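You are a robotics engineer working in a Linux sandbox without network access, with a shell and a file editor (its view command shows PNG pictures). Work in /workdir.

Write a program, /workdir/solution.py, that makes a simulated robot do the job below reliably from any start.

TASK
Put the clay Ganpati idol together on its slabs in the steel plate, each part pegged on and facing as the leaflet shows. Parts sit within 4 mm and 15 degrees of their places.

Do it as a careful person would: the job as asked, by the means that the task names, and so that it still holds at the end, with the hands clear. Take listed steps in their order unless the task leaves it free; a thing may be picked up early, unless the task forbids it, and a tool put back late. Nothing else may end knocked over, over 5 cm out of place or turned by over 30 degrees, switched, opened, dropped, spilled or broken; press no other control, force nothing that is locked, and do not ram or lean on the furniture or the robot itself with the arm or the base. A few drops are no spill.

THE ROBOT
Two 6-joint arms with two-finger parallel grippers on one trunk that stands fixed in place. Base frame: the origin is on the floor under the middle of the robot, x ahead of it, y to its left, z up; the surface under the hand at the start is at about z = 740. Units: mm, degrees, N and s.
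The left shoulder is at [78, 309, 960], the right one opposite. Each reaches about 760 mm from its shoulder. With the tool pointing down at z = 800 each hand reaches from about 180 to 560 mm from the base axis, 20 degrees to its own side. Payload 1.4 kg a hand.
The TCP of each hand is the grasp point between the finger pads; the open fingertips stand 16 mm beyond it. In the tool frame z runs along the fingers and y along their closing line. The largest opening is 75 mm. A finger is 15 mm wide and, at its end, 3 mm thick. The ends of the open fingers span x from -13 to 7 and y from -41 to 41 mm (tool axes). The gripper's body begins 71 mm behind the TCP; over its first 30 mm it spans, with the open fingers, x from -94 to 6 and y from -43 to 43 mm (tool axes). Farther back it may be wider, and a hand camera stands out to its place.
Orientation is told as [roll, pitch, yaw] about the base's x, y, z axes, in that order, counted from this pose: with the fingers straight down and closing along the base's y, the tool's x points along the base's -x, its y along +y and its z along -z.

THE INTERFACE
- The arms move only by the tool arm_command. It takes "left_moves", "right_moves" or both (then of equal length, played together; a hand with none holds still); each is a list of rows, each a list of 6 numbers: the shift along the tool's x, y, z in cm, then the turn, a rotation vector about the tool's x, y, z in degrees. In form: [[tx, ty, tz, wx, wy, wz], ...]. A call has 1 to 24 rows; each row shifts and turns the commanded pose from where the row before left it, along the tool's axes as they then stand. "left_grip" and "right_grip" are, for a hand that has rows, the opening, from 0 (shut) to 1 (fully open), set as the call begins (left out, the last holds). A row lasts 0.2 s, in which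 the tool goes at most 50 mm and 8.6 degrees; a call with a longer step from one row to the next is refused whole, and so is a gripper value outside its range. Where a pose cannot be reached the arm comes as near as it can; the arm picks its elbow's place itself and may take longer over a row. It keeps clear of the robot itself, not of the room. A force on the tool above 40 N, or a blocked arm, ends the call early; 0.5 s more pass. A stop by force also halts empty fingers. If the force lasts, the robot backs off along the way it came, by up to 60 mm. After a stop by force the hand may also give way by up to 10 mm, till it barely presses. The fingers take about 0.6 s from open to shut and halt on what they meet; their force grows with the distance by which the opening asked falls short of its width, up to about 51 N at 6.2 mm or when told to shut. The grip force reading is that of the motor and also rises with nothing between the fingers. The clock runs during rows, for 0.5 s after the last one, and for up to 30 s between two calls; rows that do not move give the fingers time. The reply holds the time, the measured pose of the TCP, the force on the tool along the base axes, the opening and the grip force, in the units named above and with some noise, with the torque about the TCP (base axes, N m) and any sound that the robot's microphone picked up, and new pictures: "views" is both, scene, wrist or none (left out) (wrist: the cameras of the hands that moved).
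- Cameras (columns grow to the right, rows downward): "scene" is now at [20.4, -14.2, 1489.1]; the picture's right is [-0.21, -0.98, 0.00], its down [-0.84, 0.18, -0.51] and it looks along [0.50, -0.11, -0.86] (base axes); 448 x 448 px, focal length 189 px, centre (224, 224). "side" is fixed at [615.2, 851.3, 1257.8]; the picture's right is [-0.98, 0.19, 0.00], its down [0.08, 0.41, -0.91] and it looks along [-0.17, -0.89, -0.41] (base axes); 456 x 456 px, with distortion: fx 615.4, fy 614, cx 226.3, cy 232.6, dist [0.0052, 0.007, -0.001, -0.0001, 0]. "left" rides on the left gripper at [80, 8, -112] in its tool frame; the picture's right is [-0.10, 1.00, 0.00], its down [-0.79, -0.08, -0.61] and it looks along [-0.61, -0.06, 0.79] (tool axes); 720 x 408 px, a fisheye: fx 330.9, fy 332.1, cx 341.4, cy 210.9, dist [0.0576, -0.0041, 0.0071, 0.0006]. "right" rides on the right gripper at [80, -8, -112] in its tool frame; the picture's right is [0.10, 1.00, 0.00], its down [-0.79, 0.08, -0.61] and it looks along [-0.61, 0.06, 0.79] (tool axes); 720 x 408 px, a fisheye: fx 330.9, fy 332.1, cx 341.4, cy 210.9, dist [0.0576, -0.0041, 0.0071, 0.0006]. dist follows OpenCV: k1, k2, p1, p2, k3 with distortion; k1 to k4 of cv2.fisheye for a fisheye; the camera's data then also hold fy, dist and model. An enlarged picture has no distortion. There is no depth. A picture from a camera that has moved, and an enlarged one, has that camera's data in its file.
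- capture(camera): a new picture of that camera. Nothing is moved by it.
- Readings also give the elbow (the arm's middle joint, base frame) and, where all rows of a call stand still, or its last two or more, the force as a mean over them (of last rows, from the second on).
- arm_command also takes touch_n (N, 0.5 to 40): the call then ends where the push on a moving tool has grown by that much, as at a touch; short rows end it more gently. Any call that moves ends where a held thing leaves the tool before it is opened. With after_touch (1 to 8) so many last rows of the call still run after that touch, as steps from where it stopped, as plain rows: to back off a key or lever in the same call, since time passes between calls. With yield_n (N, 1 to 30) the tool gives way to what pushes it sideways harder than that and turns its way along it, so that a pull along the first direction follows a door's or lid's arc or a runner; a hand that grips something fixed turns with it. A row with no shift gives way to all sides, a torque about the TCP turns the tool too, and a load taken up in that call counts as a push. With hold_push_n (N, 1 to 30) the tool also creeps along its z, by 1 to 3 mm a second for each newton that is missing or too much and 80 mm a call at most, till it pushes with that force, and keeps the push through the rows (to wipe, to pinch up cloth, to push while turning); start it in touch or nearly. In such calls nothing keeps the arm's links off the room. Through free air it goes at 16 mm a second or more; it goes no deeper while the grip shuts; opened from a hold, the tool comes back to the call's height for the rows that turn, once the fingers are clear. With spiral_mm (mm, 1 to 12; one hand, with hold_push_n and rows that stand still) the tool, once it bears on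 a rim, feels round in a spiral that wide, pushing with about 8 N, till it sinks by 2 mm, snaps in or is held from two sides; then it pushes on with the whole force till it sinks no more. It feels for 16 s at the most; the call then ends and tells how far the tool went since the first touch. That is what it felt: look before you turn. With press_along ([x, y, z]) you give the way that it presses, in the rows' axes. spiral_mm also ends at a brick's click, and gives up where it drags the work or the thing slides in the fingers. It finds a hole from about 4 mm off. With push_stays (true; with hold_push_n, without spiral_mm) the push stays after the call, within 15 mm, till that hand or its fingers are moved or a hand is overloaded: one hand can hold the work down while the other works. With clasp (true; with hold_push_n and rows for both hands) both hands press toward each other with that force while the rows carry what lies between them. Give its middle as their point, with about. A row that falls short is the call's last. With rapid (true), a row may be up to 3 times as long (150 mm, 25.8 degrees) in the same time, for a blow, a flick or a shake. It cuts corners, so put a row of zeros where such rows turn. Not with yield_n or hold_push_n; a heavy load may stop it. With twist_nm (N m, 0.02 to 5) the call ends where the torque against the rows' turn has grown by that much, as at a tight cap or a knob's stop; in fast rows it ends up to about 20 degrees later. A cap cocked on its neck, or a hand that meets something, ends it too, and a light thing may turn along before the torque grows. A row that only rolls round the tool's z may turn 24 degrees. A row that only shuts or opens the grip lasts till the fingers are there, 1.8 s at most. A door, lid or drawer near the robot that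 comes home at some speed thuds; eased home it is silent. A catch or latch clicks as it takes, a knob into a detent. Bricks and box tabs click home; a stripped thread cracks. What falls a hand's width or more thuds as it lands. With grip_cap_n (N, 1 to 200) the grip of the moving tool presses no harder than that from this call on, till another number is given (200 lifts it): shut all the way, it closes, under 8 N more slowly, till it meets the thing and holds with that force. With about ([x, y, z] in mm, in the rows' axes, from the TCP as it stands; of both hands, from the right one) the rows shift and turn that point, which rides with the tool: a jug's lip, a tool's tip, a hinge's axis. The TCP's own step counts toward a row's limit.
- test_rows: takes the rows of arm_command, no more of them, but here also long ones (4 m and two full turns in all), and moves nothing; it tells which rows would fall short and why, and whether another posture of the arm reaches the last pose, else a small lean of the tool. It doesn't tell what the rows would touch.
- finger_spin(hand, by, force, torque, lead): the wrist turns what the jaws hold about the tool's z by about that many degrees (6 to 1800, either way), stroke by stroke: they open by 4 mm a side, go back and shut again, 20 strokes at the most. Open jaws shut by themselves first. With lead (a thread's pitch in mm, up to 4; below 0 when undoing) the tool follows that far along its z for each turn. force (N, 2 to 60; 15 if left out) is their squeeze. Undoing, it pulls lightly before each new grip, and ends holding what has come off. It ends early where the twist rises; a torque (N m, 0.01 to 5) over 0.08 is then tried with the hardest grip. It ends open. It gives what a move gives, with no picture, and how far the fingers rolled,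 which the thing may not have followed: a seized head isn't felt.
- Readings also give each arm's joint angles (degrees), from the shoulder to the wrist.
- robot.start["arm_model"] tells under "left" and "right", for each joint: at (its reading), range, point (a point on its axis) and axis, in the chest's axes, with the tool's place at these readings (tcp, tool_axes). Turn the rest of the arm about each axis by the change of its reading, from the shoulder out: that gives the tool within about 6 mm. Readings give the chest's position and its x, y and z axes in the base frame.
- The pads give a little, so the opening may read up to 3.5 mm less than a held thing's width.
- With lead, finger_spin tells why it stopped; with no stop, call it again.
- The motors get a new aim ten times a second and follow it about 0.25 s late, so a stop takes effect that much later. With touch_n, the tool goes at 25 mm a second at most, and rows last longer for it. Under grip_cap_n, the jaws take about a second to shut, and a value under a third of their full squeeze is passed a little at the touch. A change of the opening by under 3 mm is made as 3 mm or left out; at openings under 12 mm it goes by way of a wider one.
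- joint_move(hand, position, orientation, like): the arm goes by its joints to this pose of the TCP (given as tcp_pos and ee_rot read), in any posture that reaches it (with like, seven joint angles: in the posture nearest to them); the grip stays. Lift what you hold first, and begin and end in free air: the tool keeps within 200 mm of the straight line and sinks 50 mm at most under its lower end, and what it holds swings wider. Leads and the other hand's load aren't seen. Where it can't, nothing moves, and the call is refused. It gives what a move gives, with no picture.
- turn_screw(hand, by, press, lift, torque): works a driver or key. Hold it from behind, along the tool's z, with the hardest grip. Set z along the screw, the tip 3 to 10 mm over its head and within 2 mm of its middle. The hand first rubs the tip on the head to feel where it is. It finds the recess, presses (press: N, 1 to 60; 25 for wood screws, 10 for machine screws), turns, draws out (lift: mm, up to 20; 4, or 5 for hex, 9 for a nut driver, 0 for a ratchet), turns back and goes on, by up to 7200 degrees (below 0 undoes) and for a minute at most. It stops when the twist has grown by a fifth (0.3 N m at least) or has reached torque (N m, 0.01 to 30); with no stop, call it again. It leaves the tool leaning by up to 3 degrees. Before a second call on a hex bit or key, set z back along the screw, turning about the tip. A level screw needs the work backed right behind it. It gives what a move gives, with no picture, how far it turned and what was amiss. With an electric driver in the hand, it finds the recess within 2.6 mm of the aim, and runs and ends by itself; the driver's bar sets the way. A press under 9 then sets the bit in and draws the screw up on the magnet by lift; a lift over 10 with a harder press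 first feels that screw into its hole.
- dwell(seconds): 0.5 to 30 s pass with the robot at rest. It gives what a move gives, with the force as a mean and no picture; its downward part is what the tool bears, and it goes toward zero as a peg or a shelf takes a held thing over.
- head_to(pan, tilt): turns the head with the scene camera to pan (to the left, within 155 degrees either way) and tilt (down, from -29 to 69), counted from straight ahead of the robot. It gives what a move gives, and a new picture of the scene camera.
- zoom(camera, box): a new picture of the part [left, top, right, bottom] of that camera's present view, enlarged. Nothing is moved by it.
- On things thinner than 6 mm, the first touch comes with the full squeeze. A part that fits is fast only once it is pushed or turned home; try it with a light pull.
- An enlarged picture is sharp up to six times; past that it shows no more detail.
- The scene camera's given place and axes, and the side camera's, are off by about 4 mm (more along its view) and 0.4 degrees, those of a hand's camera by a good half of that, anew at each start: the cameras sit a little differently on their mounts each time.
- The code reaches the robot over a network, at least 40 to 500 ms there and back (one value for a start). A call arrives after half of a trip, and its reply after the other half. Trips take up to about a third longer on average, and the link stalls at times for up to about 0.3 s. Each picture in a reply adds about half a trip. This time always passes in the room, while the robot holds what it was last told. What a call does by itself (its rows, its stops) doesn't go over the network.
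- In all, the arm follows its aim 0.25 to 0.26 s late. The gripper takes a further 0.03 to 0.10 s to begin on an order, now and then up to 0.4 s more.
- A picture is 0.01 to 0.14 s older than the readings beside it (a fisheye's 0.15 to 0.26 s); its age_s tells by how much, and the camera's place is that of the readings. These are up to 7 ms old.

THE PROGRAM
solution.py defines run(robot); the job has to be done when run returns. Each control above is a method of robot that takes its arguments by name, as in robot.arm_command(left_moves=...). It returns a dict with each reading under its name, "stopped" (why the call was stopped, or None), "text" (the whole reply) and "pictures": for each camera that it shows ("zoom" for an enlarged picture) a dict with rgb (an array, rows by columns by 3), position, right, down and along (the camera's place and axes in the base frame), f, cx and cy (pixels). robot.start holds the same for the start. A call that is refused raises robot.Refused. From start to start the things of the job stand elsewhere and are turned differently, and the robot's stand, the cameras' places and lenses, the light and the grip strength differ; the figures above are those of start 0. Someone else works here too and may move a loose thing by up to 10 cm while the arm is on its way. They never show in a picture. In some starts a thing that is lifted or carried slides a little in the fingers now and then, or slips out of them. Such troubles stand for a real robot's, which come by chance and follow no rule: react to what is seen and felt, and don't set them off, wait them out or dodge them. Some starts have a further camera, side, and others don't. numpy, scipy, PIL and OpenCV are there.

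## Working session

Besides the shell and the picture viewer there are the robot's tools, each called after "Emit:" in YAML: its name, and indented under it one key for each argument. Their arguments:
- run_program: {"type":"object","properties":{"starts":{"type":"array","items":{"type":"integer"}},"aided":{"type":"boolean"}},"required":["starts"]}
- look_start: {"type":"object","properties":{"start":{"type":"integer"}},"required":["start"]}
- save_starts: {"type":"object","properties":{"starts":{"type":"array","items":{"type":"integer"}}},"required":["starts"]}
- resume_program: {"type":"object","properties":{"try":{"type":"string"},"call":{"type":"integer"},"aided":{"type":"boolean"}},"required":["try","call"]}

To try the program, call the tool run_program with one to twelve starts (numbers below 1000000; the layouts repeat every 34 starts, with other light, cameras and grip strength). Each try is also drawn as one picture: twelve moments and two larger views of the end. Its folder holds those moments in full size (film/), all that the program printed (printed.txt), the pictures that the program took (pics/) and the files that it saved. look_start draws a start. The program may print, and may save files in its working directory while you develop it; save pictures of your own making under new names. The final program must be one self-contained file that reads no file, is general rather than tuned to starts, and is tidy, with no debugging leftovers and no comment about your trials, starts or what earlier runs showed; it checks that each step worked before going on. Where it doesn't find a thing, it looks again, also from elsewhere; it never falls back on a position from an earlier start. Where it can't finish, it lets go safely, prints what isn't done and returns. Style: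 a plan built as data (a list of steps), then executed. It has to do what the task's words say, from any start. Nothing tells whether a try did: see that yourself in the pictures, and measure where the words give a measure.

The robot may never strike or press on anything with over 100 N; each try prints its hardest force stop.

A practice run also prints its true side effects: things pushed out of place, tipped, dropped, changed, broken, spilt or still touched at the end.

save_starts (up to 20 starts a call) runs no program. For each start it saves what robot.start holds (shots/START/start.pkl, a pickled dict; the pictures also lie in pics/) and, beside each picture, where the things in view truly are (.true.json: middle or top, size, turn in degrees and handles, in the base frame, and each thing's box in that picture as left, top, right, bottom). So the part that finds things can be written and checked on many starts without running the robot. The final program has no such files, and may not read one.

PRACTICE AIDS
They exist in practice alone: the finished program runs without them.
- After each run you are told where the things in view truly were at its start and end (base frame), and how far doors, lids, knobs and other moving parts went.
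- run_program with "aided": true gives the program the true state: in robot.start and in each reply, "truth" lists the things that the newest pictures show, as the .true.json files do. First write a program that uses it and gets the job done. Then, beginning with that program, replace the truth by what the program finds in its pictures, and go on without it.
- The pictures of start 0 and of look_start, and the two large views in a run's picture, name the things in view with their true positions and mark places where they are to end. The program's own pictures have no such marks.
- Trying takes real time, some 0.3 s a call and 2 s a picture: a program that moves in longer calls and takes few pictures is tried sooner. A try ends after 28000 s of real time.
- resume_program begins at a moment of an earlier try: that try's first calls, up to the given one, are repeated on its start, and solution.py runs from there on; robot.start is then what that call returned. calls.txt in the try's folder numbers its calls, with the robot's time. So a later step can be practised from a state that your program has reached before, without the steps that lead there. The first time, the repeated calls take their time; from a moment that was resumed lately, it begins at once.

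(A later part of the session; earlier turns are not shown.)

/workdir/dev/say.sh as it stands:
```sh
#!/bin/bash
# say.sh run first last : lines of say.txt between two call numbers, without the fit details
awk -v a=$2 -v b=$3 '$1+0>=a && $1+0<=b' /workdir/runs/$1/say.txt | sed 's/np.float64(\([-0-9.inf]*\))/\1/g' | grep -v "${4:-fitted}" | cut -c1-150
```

View /workdir/tmp/a.png

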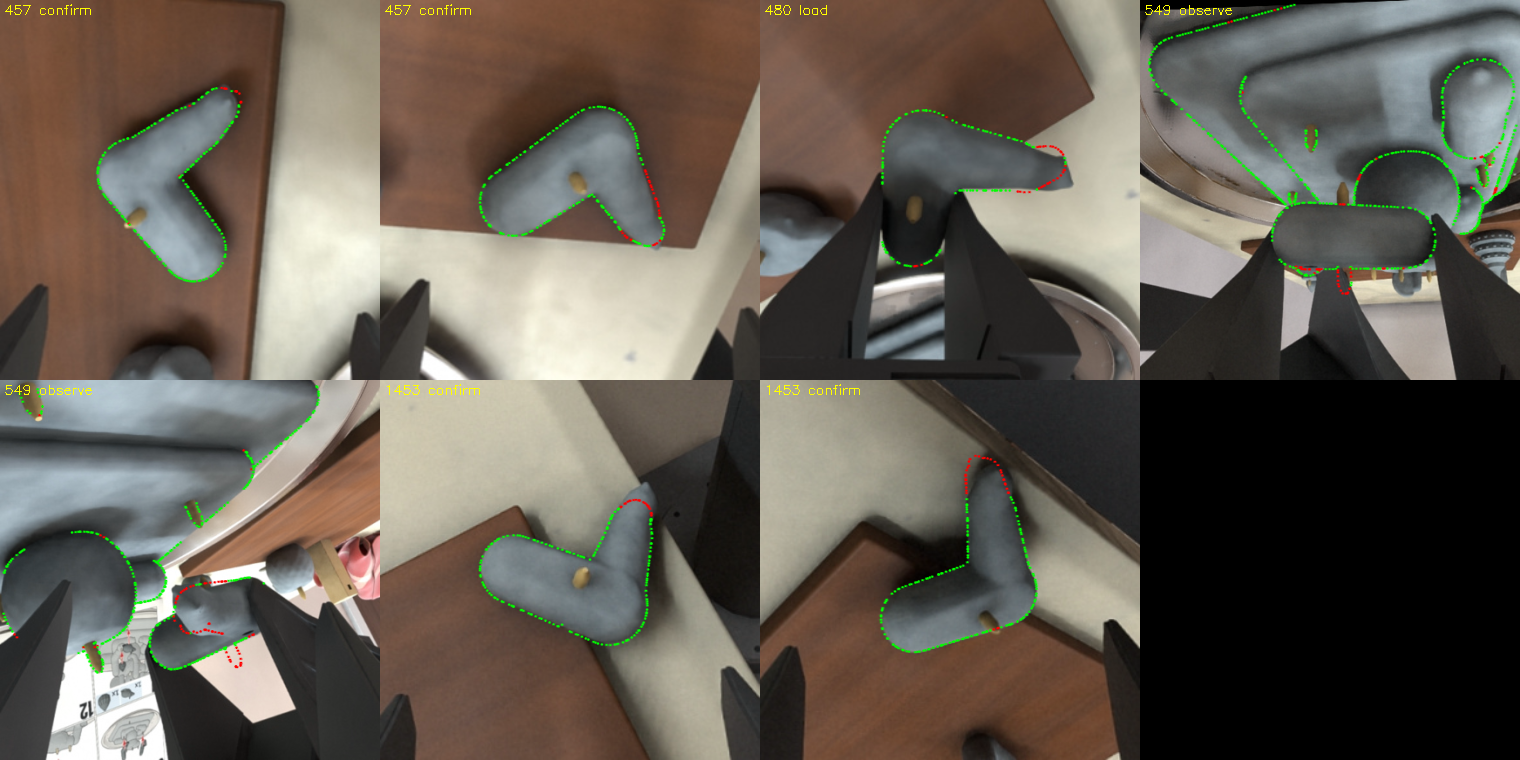

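```bash
cd /workdir && bash dev/say.sh 027_start139 1870 2165 "fitted\|arrived\|way True" ; python dev/show.py 027_start139 1935 $(grep sighted runs/027_start139/say.txt | awk '$1>1935 && $1<1974 {print $1}') 2069  $(grep sighted runs/027_start139/say.txt | awk '$1>2069 && $1<2098 {print $1}')
```

```text
1875 t2503 shares 0.93 0.93 [2.4 5.7]
1875 t2503 STATE crown cpu 217
1886 t2516 seen crown False 0.9 [-0.7 -1.5 -0.1]
1886 t2516 seen halo True 0.83 [ 0.1  1.  -0.7]
1886 t2516 direct []
1886 t2516 detours left 0 []
1886 t2516 detours right 0 []
1886 t2516 TROUBLE crown there is no way to take it
1888 t2522 STATE crown cpu 221
1903 t2538 seen crown True 0.88 [ 1.3 -0.2  0.4]
1903 t2538 direct []
1903 t2538 detours left 0 []
1903 t2538 detours right 0 []
1903 t2538 TROUBLE crown there is no way to take it
1905 t2543 STATE crown cpu 225
1917 t2554 seen crown True 0.92 [-0.   0.  -0.1]
1917 t2554 seen halo True 0.65 [ 0.8 -0.4  0.9]
1917 t2554 direct []
1917 t2554 detours left 0 []
1917 t2554 detours right 0 []
1917 t2554 TROUBLE crown there is no way to take it
1919 t2560 STATE crown cpu 229
1935 t2577 seen crown True 0.83 [0.7 0.4 0.4]
1935 t2577 direct [(77.5, 'right')]
1935 t2577 detours left 0 []
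1935 t2577 detours right 3 [(110.2, 'rest'), (155.2, 'rest'), (83.5, 'pass')]
1935 t2577 PICK crown right 33 62 
1954 t2606 sighted 0.94 [-1.8  0.9 -0. ] [ 0.6 -0.1 -0.1]
1960 t2613 sighted 0.95 [-0.1 -0.7 -0.1] [ 0.2 -0.3 -0.3]
1968 t2626 gripped 33.1 0.0 41.4 [3.4 0.7 4.4]
1974 t2635 TROUBLE crown the fingers did not close on it as they should
1976 t2636 STATE crown cpu 235
1991 t2652 seen crown True 0.89 [ 4.6 -8.5  0.4]
1991 t2652 direct []
1991 t2652 detours left 0 []
1991 t2652 detours right 0 []
2000 t2664 seen halo True 0.84 [-1.9  0.7  0.2]
2000 t2664 direct []
2000 t2664 detours left 0 []
2000 t2664 detours right 12 [(54.6, 'rest'), (67.9, 'rest')]
2000 t2664 PICK halo right 13 85 
2009 t2680 sighted 0.7 [1.3 0.6 0.1] [-0.1 -0.  -0.3]
2016 t2689 sighted 0.62 [ 1.  -0.9 -0.7] [ 0.1  0.1 -0.1]
2025 t2703 gripped 13.4 8.9 34.3 [-1.6 -1.  -3.1]
2033 t2716 STATE crown cpu 244
2033 t2716 onward [(40.3, 'rest'), (53.6, 'rest')]
2050 t2742 put down 0.43
2056 t2751 STATE crown cpu 245
2069 t2768 seen crown True 0.91 [-0.  -0.9  0.2]
2069 t2768 direct [(77.2, 'right')]
2069 t2768 detours left 0 []
2069 t2768 detours right 4 [(111.9, 'rest'), (158.1, 'rest'), (84.9, 'pass')]
2069 t2768 PICK crown right 33 54 
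2076 t2779 sighted 0.91 [0.3 0.3 0.3] [ 0.1 -0.  -0.2]
2081 t2785 sighted 0.91 [ 0.  -0.6  0.5] [-0.  -0.  -0.2]
2091 t2800 gripped 33.1 0.0 41.4 [ 0.6 -1.5  2.6]
2098 t2811 TROUBLE crown the fingers did not close on it as they should
2100 t2812 STATE crown cpu 251
2114 t2827 seen crown True 0.91 [ 5.4 -4.  -0.3]
2114 t2827 direct [(78.5, 'right')]
2114 t2827 detours left 0 []
2114 t2827 detours right 2 [(115.2, 'rest'), (161.0, 'rest'), (87.8, 'pass')]
2114 t2827 PICK crown right 33 62 
2121 t2843 sighted 0.92 [ 0.2  2.2 -0.5] [-0.3  0.2  0.1]
2127 t2849 sighted 0.96 [-1.2 -1.1  0.2] [-0.2  0.   0.1]
2139 t2867 gripped 33.2 0.0 0.0 [ 0.5 -0.3  1.3]
2146 t2878 TROUBLE crown the fingers did not close on it as they should
2148 t2879 STATE modak cpu 257
2160 t2893 seen modak True 1.0 [-9.8 10.1  2.1]
2160 t2893 direct [(3.9, 'right')]
2160 t2893 PICK modak right 19 24 
2165 t2904 sighted 1.0 [0.  0.2 0. ] [-0.7  0.3  0. ]
```

View /workdir/tmp/a.png

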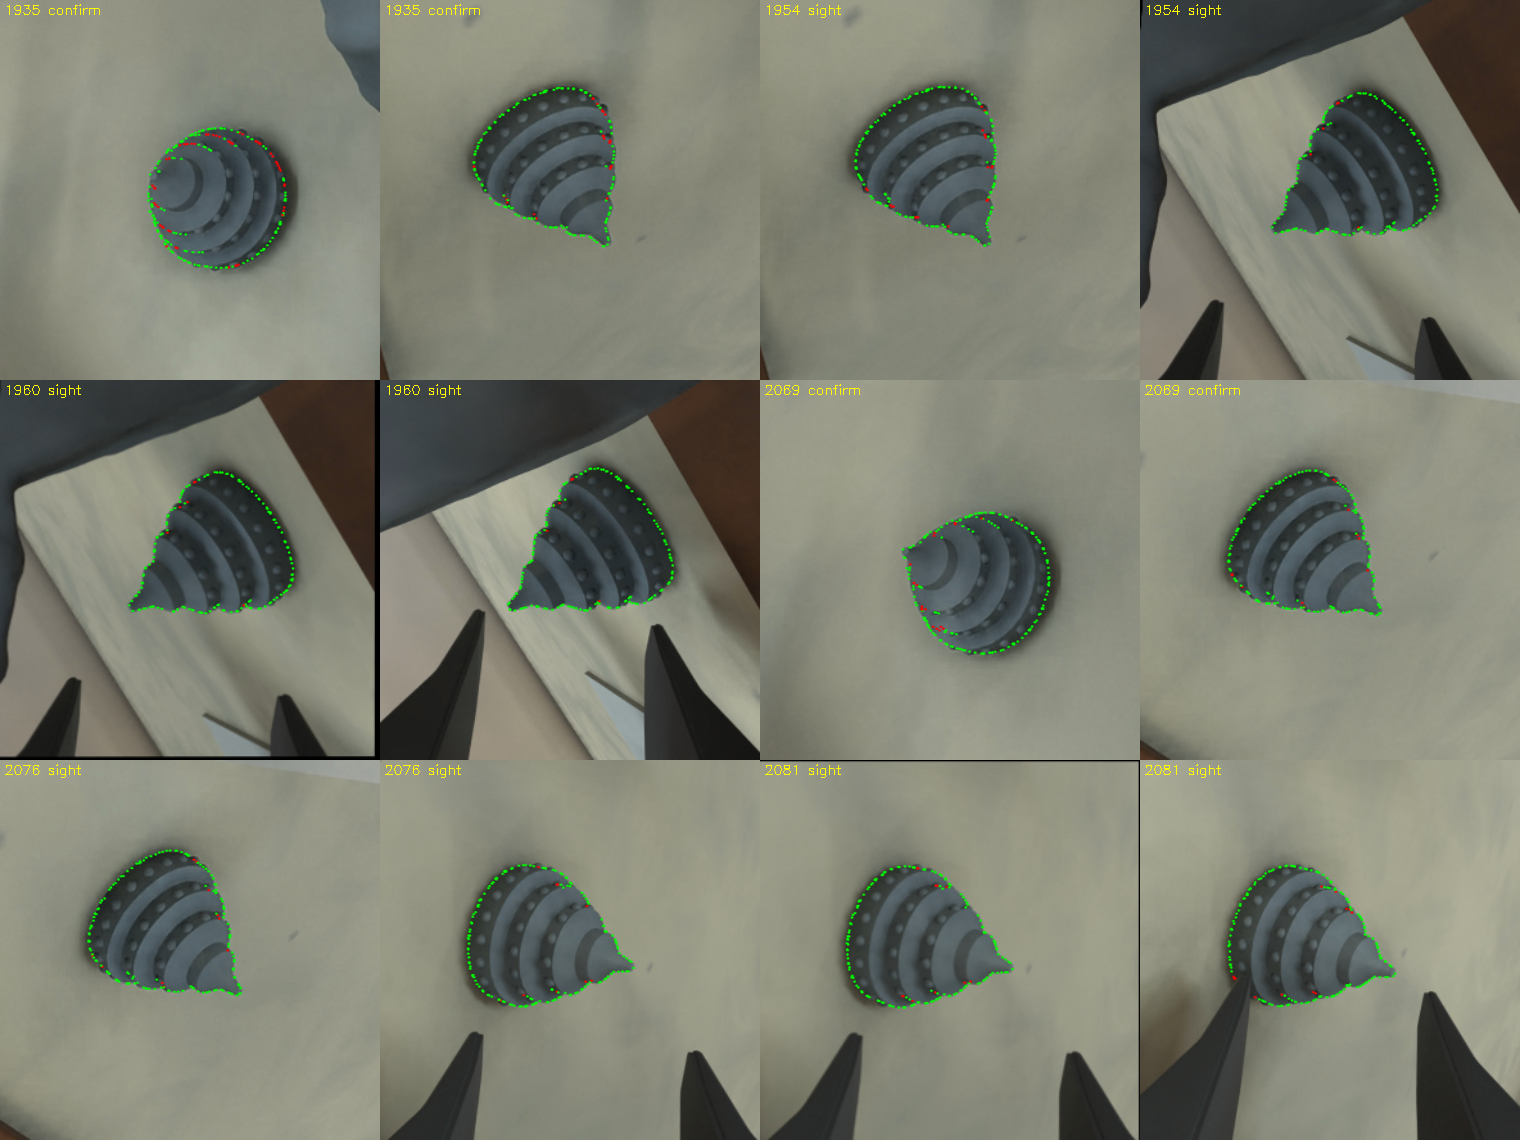

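```bash
cd /workdir && cat src/54_grasps.py src/62_routes.py
```

```text
# ======================================================================== ways to hold a part

STAND_OFF = 50.0
TO_TAKE, TO_LEAVE = 12.0, 7.0
PINCH, HALO_DISC = np.array([1.0, 0, 6]), np.array([0, 0.4, 27.6])
ON_THE_PAD = np.array([[1, 0, 1], [1, 0, 7], [1, 0, 11], [1, 0, 13.5], [5, 0, 12]])
FINGER_CORNERS = np.array([[7, 2, 16, 0], [-4, 2, 16, 0], [7, 22, -55, 0], [-47, 13, -29, 0], [-90, 20, -55, 0.0]])
WRIST_CORES = np.array([[-80, 30, -74, 14], [-80, -30, -74, 14], [-8, 30, -74, 14], [-8, -30, -74, 14], [87, 0, -121.5, 14],
                        *WRIST_MOTORS])


@functools.cache
def pinches(kind):
    """Pairs of spots on a part's skin that flat pads can squeeze, with the line of each squeeze and its cost."""
    solid = kind.solid
    random = np.random.default_rng(0)
    starts, normals = np.split(random.choice(np.c_[solid.points, solid.normals], 16000), 2, 1)
    lines = normals + random.normal(0, 0.1, normals.shape)
    lines[abs(lines[:, 2]) < 0.12, 2] = 0
    lines = unit(lines)
    ends = starts - 2 * lines
    for _ in range(24):
        ends += solid.distance(ends)[:, None] * lines
    across = bearing(*np.meshgrid(np.arange(0, 180, 6), np.arange(-75, 76, 15))).reshape(-1, 3)
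    upper = starts[starts[:, 2] > starts[:, 2].min() + 5]
    extremes = np.array([upper[[(upper @ line).argmax(), (upper @ line).argmin()]] for line in across])
    skews = np.r_[angle(normals, lines) + angle(solid.slope(ends), -lines), 1.5 * angle(extremes[:, 0] - extremes[:, 1], across)]
    spots, lines = np.r_[np.stack([starts, ends], 1), extremes][skews < 28], np.r_[lines, across][skews < 28]
    skews = skews[skews < 28]
    middles, widths = spots.mean(1), np.einsum('ij,ij->i', spots[:, 0] - spots[:, 1], lines)
    ring = 2.2 * bearing(np.arange(0, 360, 45), 0) @ np.swapaxes(frame(lines, [1, 0.3, 0.2]), 1, 2)
    sharp = solid.distance(spots[:, :, None] + ring[:, None]).max(2)
    lever = abs(np.einsum('ij,ij->i', kind.hole - middles, np.cross(lines, kind.way_in)))
    costs = ((skews / 12) ** 2 + (norm(np.cross(solid.centroid - middles, lines)) / (6 + solid.radius / 3)) ** 2
             + (lever / 14) ** 2 + 2 * np.minimum(sharp.max(1), 1) ** 2)
    good = (widths > 4) & (widths < 63) & (sharp.min(1) < 1)
    return spots[good], lines[good], widths[good], costs[good]


def spread_pinches(kind, up):
    """The best pinch of each neighbourhood; those come first that are level as the part lies or as it will stand."""
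    spots, lines, widths, costs = pinches(kind)
    turns, middles = rot(Z, np.arange(kind.alike) * 360 / kind.alike), spots.mean(1)
    ranks = np.where(costs < 10, costs + np.minimum(12 * abs(lines @ np.c_[Z, up]).min(1), 2.5), np.inf)
    while np.isfinite(ranks.min()):
        k = ranks.argmin()
        yield spots[k], lines[k], widths[k], costs[k]
        for R in turns:
            near = norm(middles - R @ middles[k]) < 2 + kind.solid.radius / (4 if abs(lines[k, 2]) > 0.8 or kind is HALO else 8)
            ranks[near & (abs(lines @ R @ lines[k]) > 0.96)] = np.inf


def on_the_pad(x, z):
    return (x < 5.5) & (z < 14.5) & (z - x < 18)


def grasps_of(kind, up):
    """Poses of a part in the tool's axes in which the fingers can take it, with the width and the cost of each.

    up is the way up in the part's axes as it lies."""
    swing, flip = (a.ravel() for a in np.meshgrid(np.arange(0, 360, 12), [0, 180]))
    in_tool = pose((rot(Z, flip) @ rot(Y, swing))[:, None], ON_THE_PAD).reshape(-1, 4, 4)
    skin, found = thinned(kind.solid.points, 2500), []
    for spots, line, width, cost in spread_pinches(kind, up):
        to_pinch = inv(pose(frame(line, -up if abs(line @ up) < 0.9 else up[[1, 2, 0]])[:, [1, 2, 0]], spots.mean(0)))
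        points, (x, _, z) = apply(to_pinch, skin), apply(in_tool @ to_pinch, spots).T
        fits = on_the_pad(x, z).all(0)
        edges = (z.max(0) / 10) ** 4 + (np.maximum(x.max(0), 0) / 4.4) ** 4
        fits &= WRIST.solid.distance(apply(in_tool, points[:150])).min(1) > 9
        points = mirror(apply(in_tool, points[abs(points[:, 1]) > width / 2 - 1][:300]), Y) - Y * width / 2
        for spare, least in ((3, 0.5), (TO_TAKE, 2.5)):
            fits &= FINGER.solid.distance(points - Y * spare / 2).min(1, initial=9) > least
        edges += np.maximum(3 - FINGER.solid.distance(points[:, points[0, :, 1] > 2]).min(1, initial=3), 0)
        found += [(G @ to_pinch, width, cost + edge) for G, edge in zip(in_tool[fits], edges[fits])]
    return found


def slipperiness(piece, grasps, widths):
    """What it costs that a part is apt to turn or slip in grasps.

    The trunk slips when held by its tail. The heavy halo needs the pads well inside its disc; pinched askew, it turns
    the board that it is pegged on."""
    pads = apply(inv(grasps), PINCH)
    if piece.kind is TRUNK:
        return 6 * (widths < 7.5) + (np.minimum(pads[:, 2] + 15, 0) / 12) ** 2
    if piece.kind is not HALO:
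        return 25 * (widths < 6.5) * (piece.kind is not EAR)
    x, _, z = (pads - HALO_DISC).T
    sound = (abs(grasps[:, 1, 1]) > 0.95) & (np.hypot(x, z) < 42)
    skew = np.degrees(np.arccos(np.minimum(abs(grasps[:, 1, 1]), 1)))
    return np.where(sound, (x / 15) ** 2 + (skew / 4) ** 2, 25 if piece.T[2, 2] < 0.75 else 200)


def squared(kind, grasp):
    """A part's pose in the tool's axes once the pads have shut on it: the halo's flat faces turn into them."""
    if kind is not HALO or abs(grasp[1, 1]) < 0.95:
        return grasp
    grasp = turned(grasp, np.degrees(np.cross(grasp[:3, 1] * np.sign(grasp[1, 1]), Y)), PINCH)
    return shifted(grasp, -apply(grasp, HALO_DISC)[1] * Y)


def alike_poses(kind, T, most=ROUND):
    """The poses (alike, ..., 4, 4) in which a part looks as it does at T."""
    count = min(kind.alike, most)
    return np.array([T @ pose(rot(Z, 360 * k / count)) for k in range(count)])


def backed(tools, distance):
    return tools @ pose(p=-np.multiply.outer(distance, Z))


def crowding(gaps):
    """What it costs to come so near to something with the fingers."""
    return np.where(gaps > 0.3, 9 / (np.clip(gaps, 0, 8) + 1) - 1, np.inf)


class Visits:
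    """What it costs an arm to take or leave a part with its tool at each pose of a table; a column's rows are choices.

    The empty hand comes or goes along its fingers, opened by spare; the loaded one by lift. Costs are first told by
    reach and posture alone; check() adds what the nearness of obstacles costs, which may be undercut by grace.
    Postures cost more that leave the joints less than slack to make up for a part that turns in the fingers."""

    def __init__(self, arm, tools, widths, costs, spare, lift, obstacles, grace=0.0, slack=0.0):
        self.arm, self.tools, self.spare, self.lift, self.obstacles = arm, tools, spare, lift, obstacles
        self.widths, self.grace = np.broadcast_to(widths, tools.shape[:2]), grace
        self.cost, self.checked = np.full(tools.shape[:2], np.inf), np.zeros(tools.shape[:2], bool)
        near = (norm(tools[..., :3, 3] - SHOULDER[arm.hand]) < 780) & (tools[..., 2, 3] - 100 * tools[..., 2, 2] > TABLE)
        for cells in np.array_split(np.argwhere(near), 1 + near.sum() // 4000):
            T = tools[tuple(cells.T)]
            q, margin = arm.solve(np.array([T, shifted(T, lift), backed(T, STAND_OFF)]))
            cells, T, elbow, margin = (a[margin.min(0) > 2.5] for a in (cells, T, q[0, :, 2], margin.min(0)))
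            corners = FINGER_CORNERS + np.multiply.outer(self.widths[tuple(cells.T)] + spare, [[0, 0.5, 0, 0]])
            clear = np.min([clearance(obstacles, carried(T, balls), 1)
                            for balls in (corners, corners * [1, -1, 1, 1], WRIST_CORES)], 0) > 0.9 - grace
            posture = 9 / np.maximum(margin, 1) + np.maximum(slack - margin, 0) + (angle(T[:, :3, 2], -Z) / 60) ** 2 + 3 * T[:, 2, 1] ** 2
            self.cost[tuple(cells.T)] = np.where(clear, posture + (np.maximum(70 - elbow, 0) / 20) ** 2, np.inf)
        self.cost += costs

    def check(self, rows, columns):
        new = ~self.checked[rows, columns] & np.isfinite(self.cost[rows, columns])
        self.checked[rows, columns] = True
        rows, columns = rows[new], columns[new]
        for spare, back, lift in ((1, 0, 0), (0, 0, 0), (1, 18, 0), (0, 0, 0.4), (1, STAND_OFF, 0), (0, 0, 1)):
            q = self.arm.solve(shifted(backed(self.tools[rows, columns], back), lift * self.lift))[0]
            gaps = self.arm.leeway(q, self.widths[rows, columns] + spare * self.spare, self.obstacles)
            self.cost[rows, columns] += np.where(self.arm.allowed(q), crowding(gaps + self.grace) / 4, np.inf)
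            clear = np.isfinite(self.cost[rows, columns])
            rows, columns = rows[clear], columns[clear]

    def best(self, column):
        return self.tools[self.cost[:, column].argmin(), column]


def cheapest(visits, count=1, costs=0.0):
    """The columns that cost least for all visits together, and their costs."""
    for _ in range(40):
        total = costs + sum(visit.cost.min(0) for visit in visits)
        order = np.argsort(total)[:np.isfinite(total).sum()]
        known = np.all([visit.checked[visit.cost[:, order].argmin(0), order] for visit in visits], 0)
        if known[:count].all():
            break
        for visit in visits:
            rows = np.argsort(visit.cost[:, order[~known][:32]], 0)[:1 + 32 // (~known).sum()]
            visit.check(rows.ravel(), np.resize(order[~known][:32], rows.size))
    return order[known][:count], total[order[known][:count]]


def resemble(grasps, grasp):
    return ((np.einsum('ijk,jk', grasps[:, :3, :3], grasp[:3, :3]) > 2.9)
            & (norm(inv(grasps)[:, :3, 3] - inv(grasp)[:3, 3]) < 10))


def varied(visits, grasps, costs, count):
    """The cheapest of the grasps for a visit, leaving out those that are much like a cheaper one; and their costs."""
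    costs, chosen, totals = costs.copy(), [], []
    while len(chosen) < count and len((batch := cheapest([visits], 30, costs))[0]):
        for k, total in zip(*batch):
            if np.isfinite(costs[k]):
                chosen, totals = chosen + [k], totals + [total]
                costs[resemble(grasps, grasps[k])] = np.inf
    return np.array(chosen, int), np.array(totals)


def squeezed(solid, skin, grasp):
    """A grasp centred on what lies between the fingers, with its width and cost. skin holds points and their normals.

    The flat faces of the halo turn into the pads when they are pinched askew."""
    points = apply(grasp, skin[:, :3])
    covered = np.flatnonzero(on_the_pad(points[:, 0], points[:, 2]))
    if len(covered) < 20 or WRIST.solid.distance(points[:150]).min() < 9:
        return grasp, 0.0, np.inf
    ends = covered[np.argsort(points[covered, 1])][[[0, 1, 2, 3], [-1, -2, -3, -4]]]
    spots, normals = points[ends].mean(1), skin[ends, 3:].mean(1) @ grasp[:3, :3].T
    line = spots[1] - spots[0]
    if solid is HALO.solid and abs(grasp[1, 1]) > 0.95:
        line = grasp[:3, 1] * line[1] / grasp[1, 1]
    skew = max(angle([-normals[0], normals[1], Y], line).max(), angle(normals[1] - normals[0], Y))
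    lever = norm(np.cross(points.mean(0) - spots.mean(0), unit(line))) / (6 + solid.radius / 3)
    cost = 6 + (skew / 9) ** 2 + lever ** 2 + 30 * (skew > 25) + 100 * (not 4 < line[1] < 63)
    return shifted(grasp, -spots[:, 1].mean() * Y), line[1], cost


def makeshift_grasps(arm, piece, usual, lift, obstacles):
    """Like grasps_of, for a part that is hard to get at: poses that the arm can take are tried, and the best varied.

    The first ones are the usual grasps set askew, and poses that point away from the shoulder."""
    solid, outward, count = piece.solid, piece.centre - SHOULDER[arm.hand], 40000
    spread = RANDOM.choice([0.3, 1], count)
    axes = (rot(Z, np.degrees(np.arctan2(outward[1], outward[0])) + spread * RANDOM.laplace(0, 40, count))
            @ rot(Y, spread * RANDOM.triangular(-43, 0, 52, count) - 52) @ DOWN @ rot(Z, RANDOM.laplace(0, 20, count)))
    tools = RANDOM.permutation(np.r_[
        pose(axes, apply(piece.T, RANDOM.choice(solid.points, count)) - axes @ [3, 0, 12]),
        RANDOM.choice(alike_poses(piece.kind, piece.T), count) @ inv(RANDOM.choice(usual, count))
        @ nudge(RANDOM.normal(0, (10, 6, 10, 2, 1, 3), (count, 6)))])
    skin, found = thinned(np.c_[solid.points, solid.normals], 3000), []
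    for _ in range(4):
        tools = tools[np.isfinite(Visits(arm, tools[None], 0, 0, 0, lift, obstacles).cost[0])][:800]
        if not len(tools):
            break
        grasps, widths, costs = map(np.array, zip(*(squeezed(solid, skin, grasp) for grasp in inv(tools) @ piece.T)))
        totals = costs + slipperiness(piece, grasps, widths)
        visits = Visits(arm, piece.T @ inv(grasps)[None], widths, totals, TO_TAKE, lift, obstacles)
        best = np.argsort(visits.cost[0])[:120]
        visits.check(0 * best, best)
        found += [(grasps[k], widths[k], costs[k]) for k in best if visits.cost[0, k] < np.inf]
        parents = tools[np.argsort(np.minimum(visits.cost[0] + 20 * ~visits.checked[0], totals + 40))[:40]]
        tools = RANDOM.choice(parents, 6000) @ nudge(RANDOM.normal(0, (3, 2, 4, 2, 1, 2), (6000, 6)))
    return found

# ======================================================================== how a part gets to its place

LIFT = 45 * Z
EASY = 7.0


@dataclass
class Route:
    """What to do with a part held in one of some grasps: 'seat' it, 'rest' it or 'pass' it on, with the tool at a pose.

    To pass it, the other hand takes it in the grasp given by onward, at a width."""
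    cost: float
    grasp: int
    action: str
    tool: np.ndarray
    onward: np.ndarray = None
    width: float = 0.0


def seat_choices(kind, seat):
    """The poses (n, 1, 4, 4) in which a part can go onto its peg, and their costs.

    The halo stands farthest off; it may lean forward till it is let go."""
    if kind is HALO:
        leans = np.array([[0], [1.5], [3]])
        return seat @ pose(rot(X, leans), kind.hole) @ pose(p=np.negative(kind.hole)), 3 * leans
    seats = alike_poses(kind, seat)[:, None]
    return seats, np.minimum(angle(seats[..., :3, 1], seat[:3, 1]) / 4, 5) * (kind is BELLY)


class Planner:
    """Weighs the ways to bring a piece to the seat of a step: at once, by way of the table, or from hand to hand.

    The grasps that were tried before cost more, and so does a change of grasp with each of them.
    If daring, it also weighs grasps that are apt to slip. With keep_off, the piece is only to be put aside, clear of
    those bodies."""

    def __init__(self, arms, room, step, piece, tried, daring=False, keep_off=None):
        self.arms, self.room, self.piece, self.kind, self.keep_off = arms, room, piece, step.kind, keep_off
        self.step, self.lift = step, LIFT[2] * room.way_out(piece)
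        self.lying, self.obstacles, self.finals = room.resting(piece), room.obstacles(piece), {}
        self.detour, self.daring, self.begun = 2.0 + 2 * len(tried), daring, Counter()
        self.grasps, self.widths, self.costs = self.ways_to_hold(self.obstacles)
        for grasp in tried:
            self.costs += 4 * np.any([resemble(self.grasps, alike) for alike in alike_poses(step.kind, grasp)], 0)
        self.seats, self.seat_costs = seat_choices(step.kind, room.seat(step))
        self.way_out = -(step.length + 25) * room.seat(step)[:3, :3] @ step.kind.way_in
        self.placings = {arm: self.placing(arm, self.grasps, self.widths, slack=11) for arm in arms}

    def placing(self, arm, grasps, widths, grace=0.0, slack=0.0):
        return Visits(arm, self.seats @ inv(grasps), widths, self.seat_costs, TO_LEAVE, self.way_out, self.obstacles,
                      grace, slack)

    def ways_to_hold(self, obstacles):
        """The piece's poses in the tool's axes, the widths there, and their costs."""
        piece, arm = Piece(self.kind, self.lying), min(self.arms, key=lambda arm: norm(self.piece.centre - SHOULDER[arm.hand]))
        grasps, widths, costs = map(np.array, zip(*grasps_of(self.kind, self.piece.T[2, :3])))
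        sound = slipperiness(piece, grasps, widths) < 100
        found = [*zip(grasps[sound], widths[sound], costs[sound]),
                 *makeshift_grasps(arm, piece, grasps[sound], self.lift, obstacles)]
        grasps, widths, costs = map(np.array, zip(*found))
        costs = np.where(costs < (70 if self.daring else 30), costs + slipperiness(piece, grasps, widths), np.inf)
        return grasps[costs < 100], widths[costs < 100], costs[costs < 100]

    def picks(self, arm, grasps, widths, obstacles):
        tools = alike_poses(self.kind, self.lying)[:, None] @ inv(grasps)
        eyes = (backed(tools, 35) @ arm.model.mount)[..., :3, 3]
        hidden = sum(post.hides(eyes.reshape(-1, 3), self.piece.centre).reshape(eyes.shape[:2]) for post in self.room.posts)
        return Visits(arm, tools, widths, 9 * hidden, TO_TAKE, self.lift, obstacles)

    def final_grasps(self, arm):
        if arm not in self.finals:
            self.finals[arm] = varied(self.placings[arm], self.grasps, self.costs, 70)
        return self.finals[arm]

    def first_grasp(self, direct=False):
        """The arm that is to take the piece where it lies, the piece's pose in its tool and the width there, or None.

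        If direct, only grasps count in which the piece can be seated."""
        picks = {arm: self.picks(arm, self.grasps, self.widths, self.obstacles) for arm in self.arms}
        options = [(cost, arm, grasp) for arm in self.arms if self.keep_off is None
                   for grasp, cost in zip(*cheapest([picks[arm], self.placings[arm]], 1, self.costs))]
        log('direct', [(round(cost, 1), arm.hand) for cost, arm, _ in options])  # dev
        if not direct and min((cost for cost, _, _ in options), default=np.inf) > EASY + self.detour:
            for arm in self.arms:
                chosen, costs = varied(picks[arm], self.grasps, self.costs, 70)
                routes = self.detours(arm, self.grasps[chosen], self.widths[chosen], costs) if len(chosen) else []
                options += [(route.cost, arm, chosen[route.grasp]) for route in routes]
                log('detours', arm.hand, len(chosen), [(round(route.cost, 1), route.action) for route in routes])  # dev
        if options:
            _, arm, grasp = min(options, key=lambda option: option[0])
            return arm, inv(picks[arm].best(grasp)) @ self.lying, self.widths[grasp]
        return None

    def hindrance(self):
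        """The loose part that keeps the hands from this piece, and the bodies of the arm that would take it; or None."""
        near = [other for other in self.room.loose if 0 < norm(other.centre - self.piece.centre) < 280]
        obstacles = self.room.obstacles(self.piece, *near)
        grasps, widths, costs = self.ways_to_hold(obstacles)
        for arm in self.arms:
            picks, options = self.picks(arm, grasps, widths, obstacles), []
            for grasp, cost in zip(*cheapest([picks], 20, costs)):
                q = arm.solve(backed(picks.best(grasp), np.array([0, 18, STAND_OFF])))[0]
                blocking = [other for other in near if arm.leeway(q, widths[grasp] + TO_TAKE, [other]).min() < 1]
                if blocking:
                    options.append((cost + 10 * len(blocking), blocking[0], arm.obstacles(picks.best(grasp))))
            if options:
                return min(options, key=lambda option: option[0])[1:]
        return None

    def onward(self, arm):
        """The best route for the piece as the arm holds it. If that is not known for sure, it has to be set down.

        An action costs more with each time that the arm has begun it in vain."""
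        def cost(route):
            return route.cost + 6 * self.begun[arm, route.action]

        G, width = arm.load.T[None], np.array([arm.gap + 1.5])
        placing = self.placing(arm, G, width, 1.5, 6)
        routes = [Route(total, 0, 'seat', placing.best(0)) for total in cheapest([placing])[1] if self.keep_off is None]
        if not arm.load.sure:
            routes = list(self.by_table(arm, G, width, np.zeros(1), 1.5))
        elif not routes or cost(routes[0]) > EASY + self.detour:
            routes += self.detours(arm, G, width, np.zeros(1), 1.5)
        log('onward', [(round(cost(route), 1), route.action) for route in routes])  # dev
        route = min(routes, key=cost) if routes else self.anywhere(arm)
        self.begun[arm, route.action] += 1
        return route

    def detours(self, arm, grasps, widths, costs, grace=0.0):
        routes = list(self.by_table(arm, grasps, widths, costs, grace))
        return routes + list(self.by_hand(arm, grasps, widths, costs, grace) if self.keep_off is None else [])

    def rests(self):
        """Poses in which the piece can be left at the free spots: upright, or as it lay."""
        solid, boards, yaws = self.kind.solid, self.room.boards, rot(Z, np.arange(0, 360, 30))
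        axes = [] if self.kind is TRUNK else list(yaws[:max(12 // self.kind.alike, 1)])
        if self.lying[2, 2] < 0.75 or self.kind is TRUNK:
            axes += list(yaws @ self.lying[:3, :3])
        rests = np.reshape([set_down(self.kind, pose(R, spot - R @ solid.centre), boards)
                            for spot in self.room.free_spots(self.piece, self.keep_off or []) for R in axes], (-1, 4, 4))
        balls = carried(rests, balls_round(solid, 6))
        standing = [*self.room.furniture, self.room.rim, *self.room.pieces(self.piece), *(self.keep_off or [])]
        return rests[(clearance(standing, balls) > 8) & (np.ptp(level_at(boards, balls[..., :3]), axis=1) == 0)]

    def by_table(self, arm, grasps, widths, costs, grace):
        """Routes to a rest from which an arm can seat the piece, and at a high cost one to any rest.

        A part with a broad foot may be left leaning, since it rights itself."""
        def visits(arm, grasps, widths, costs, turns):
            tools = turns[:, None] @ inv(grasps)[:, None]
            return Visits(arm, tools.reshape(-1, len(rests), 4, 4), np.tile(widths, len(turns))[:, None],
                          np.tile(costs, len(turns))[:, None], TO_TAKE, LIFT, self.obstacles, grace)

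        rests, count = self.rests(), len(grasps)
        if not len(rests):
            return
        if self.kind in (MODAK, CROWN) and self.lying[2, 2] < 0.9:
            leaning = turned(grasps, 25 * np.sign(grasps[:, 0, 2:3]) * Y, apply(grasps, self.kind.hole))
            grasps, widths, costs = np.r_[grasps, leaning], np.tile(widths, 2), np.r_[costs, costs + 3]
        upright, turns = rests[:, 2, 2] > 0.99, alike_poses(self.kind, rests, 12)
        leave = visits(arm, grasps, widths, costs, np.where(upright[:, None, None], turns, rests))
        ring = rests[:, None, :3, 3] + 55 * bearing(np.arange(0, 360, 30), 0)
        cramped = (np.ptp(level_at(self.room.boards, ring), axis=1) > 0) | self.room.in_plate(ring).any(1)
        base = self.detour + 1.5 * cramped + (6 + 4 * cramped) * (upright & (self.kind in (EAR, HALO)))
        options = [cheapest([leave], 1, base + 30 + abs(rests[:, 1, 3]) / 50 - 8 * upright * (self.lying[2, 2] < 0.75))]
        for taker in self.arms:
            chosen, onward = (column[:240 // (2 + len(turns))] for column in self.final_grasps(taker))
            if len(chosen):
                take = visits(taker, self.grasps[chosen], self.widths[chosen], onward, turns)
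                options.append(cheapest([leave, take], 1, base))
        for columns, totals in options:
            for k, cost in zip(columns, totals):
                yield Route(cost, leave.cost[:, k].argmin() % count, 'rest', leave.best(k))

    def anywhere(self, arm):
        """A route to a free spot, on which the piece is left whichever way up suits the hand."""
        spots = self.room.free_spots(self.piece, [])
        axes = turn(RANDOM.normal(0, (20, 20, 60), (30, 3))) @ DOWN @ arm.load.T[:3, :3]
        rests = [set_down(self.kind, pose(R, spot - R @ self.kind.solid.centre), self.room.boards) for spot in spots for R in axes]
        tools = shifted(np.reshape(rests, (-1, 4, 4)) @ inv(arm.load.T), np.outer([0, 4, 8], Z)[:, None])
        leave = Visits(arm, tools, arm.gap + 1.5, np.array([[0], [4], [8]]), TO_LEAVE, LIFT, self.obstacles, 1.5)
        for k, cost in zip(*cheapest([leave])):
            return Route(cost, 0, 'rest', leave.best(k))
        raise Trouble('there is no place to leave it')

    def by_hand(self, giver, grasps, widths, costs, grace):
        """A route by way of the other hand. An ear is not taken edge to edge, since it would shoot out."""
        turns = alike_poses(self.kind, np.eye(4), 12)
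        chosen, onward = (np.repeat(column[:480 // len(turns)], len(turns)) for column in self.final_grasps(giver.other))
        others, other_widths = self.grasps[chosen] @ np.resize(turns, (len(chosen), 4, 4)), self.widths[chosen]
        total = self.detour + 2 + costs[:, None] + onward
        total[(angle(grasps[:, None, 2, :3], others[:, 2, :3]) < 70) | (other_widths > 30) & (self.kind is EAR)] = np.inf
        taker = np.concatenate([carried(inv(others), balls) for balls in
                                (finger_balls(other_widths), finger_balls(other_widths + TO_TAKE), wrist_balls(False))], 1)
        for row, G, width in zip(total, grasps, widths):
            apart = np.flatnonzero(np.isfinite(row))
            gaps = clearance(hand_bodies(inv(G), width) + hand_bodies(inv(G), width + TO_TAKE)[1:], taker[apart], 10)
            row[apart] += crowding(gaps - 2 + grace)
        for _ in range(12):
            if not np.isfinite(total).any():
                break
            i, j = np.unravel_index(total.argmin(), total.shape)
            for cost, tool in self.meetings(giver, grasps[i], others[j]):
                yield Route(total[i, j] + cost, i, 'pass', tool, others[j], other_widths[j])
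                return
            total[np.outer(angle(grasps[:, 2, :3], grasps[i, 2, :3]) < 20, angle(others[:, 2, :3], others[j, 2, :3]) < 20)] = np.inf

    def meetings(self, giver, grasp, other):
        """Poses of the giver's tool at which the other hand can take the piece, with their costs; the best first."""
        nearest = self.room.base[0, 3] - 140
        places = RANDOM.uniform((nearest, -200, 830), (520, 220, 960), (7000, 3))
        poses = pose(Rotation.random(len(places), RANDOM).as_matrix(), places)
        tools = {giver: poses @ inv(grasp), giver.other: poses @ inv(other)}
        margin = np.min([arm.solve(backed(T, back))[1] for arm, T in tools.items() for back in (0, STAND_OFF)], 0)
        costs = (12 / np.maximum(margin, 1) + self.room.in_plate(places, 20) + (places[:, 2] - 850) / 100
                 + np.maximum(nearest + 60 - places[:, 0], 0) / 50)
        for k in np.argsort(costs + 100 * (margin < 6))[:min((margin >= 6).sum(), 40)]:
            postures = {arm: arm.solve(backed(T[k], np.array([0, STAND_OFF])))[0] for arm, T in tools.items()}
            if all(arm.allowed(q).all() and arm.leeway(q, 50, self.obstacles + arm.other.obstacles(tools[arm.other][k])[:1],
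                                                       False).min() > 8 for arm, q in postures.items()):
                yield costs[k], tools[giver][k]
```

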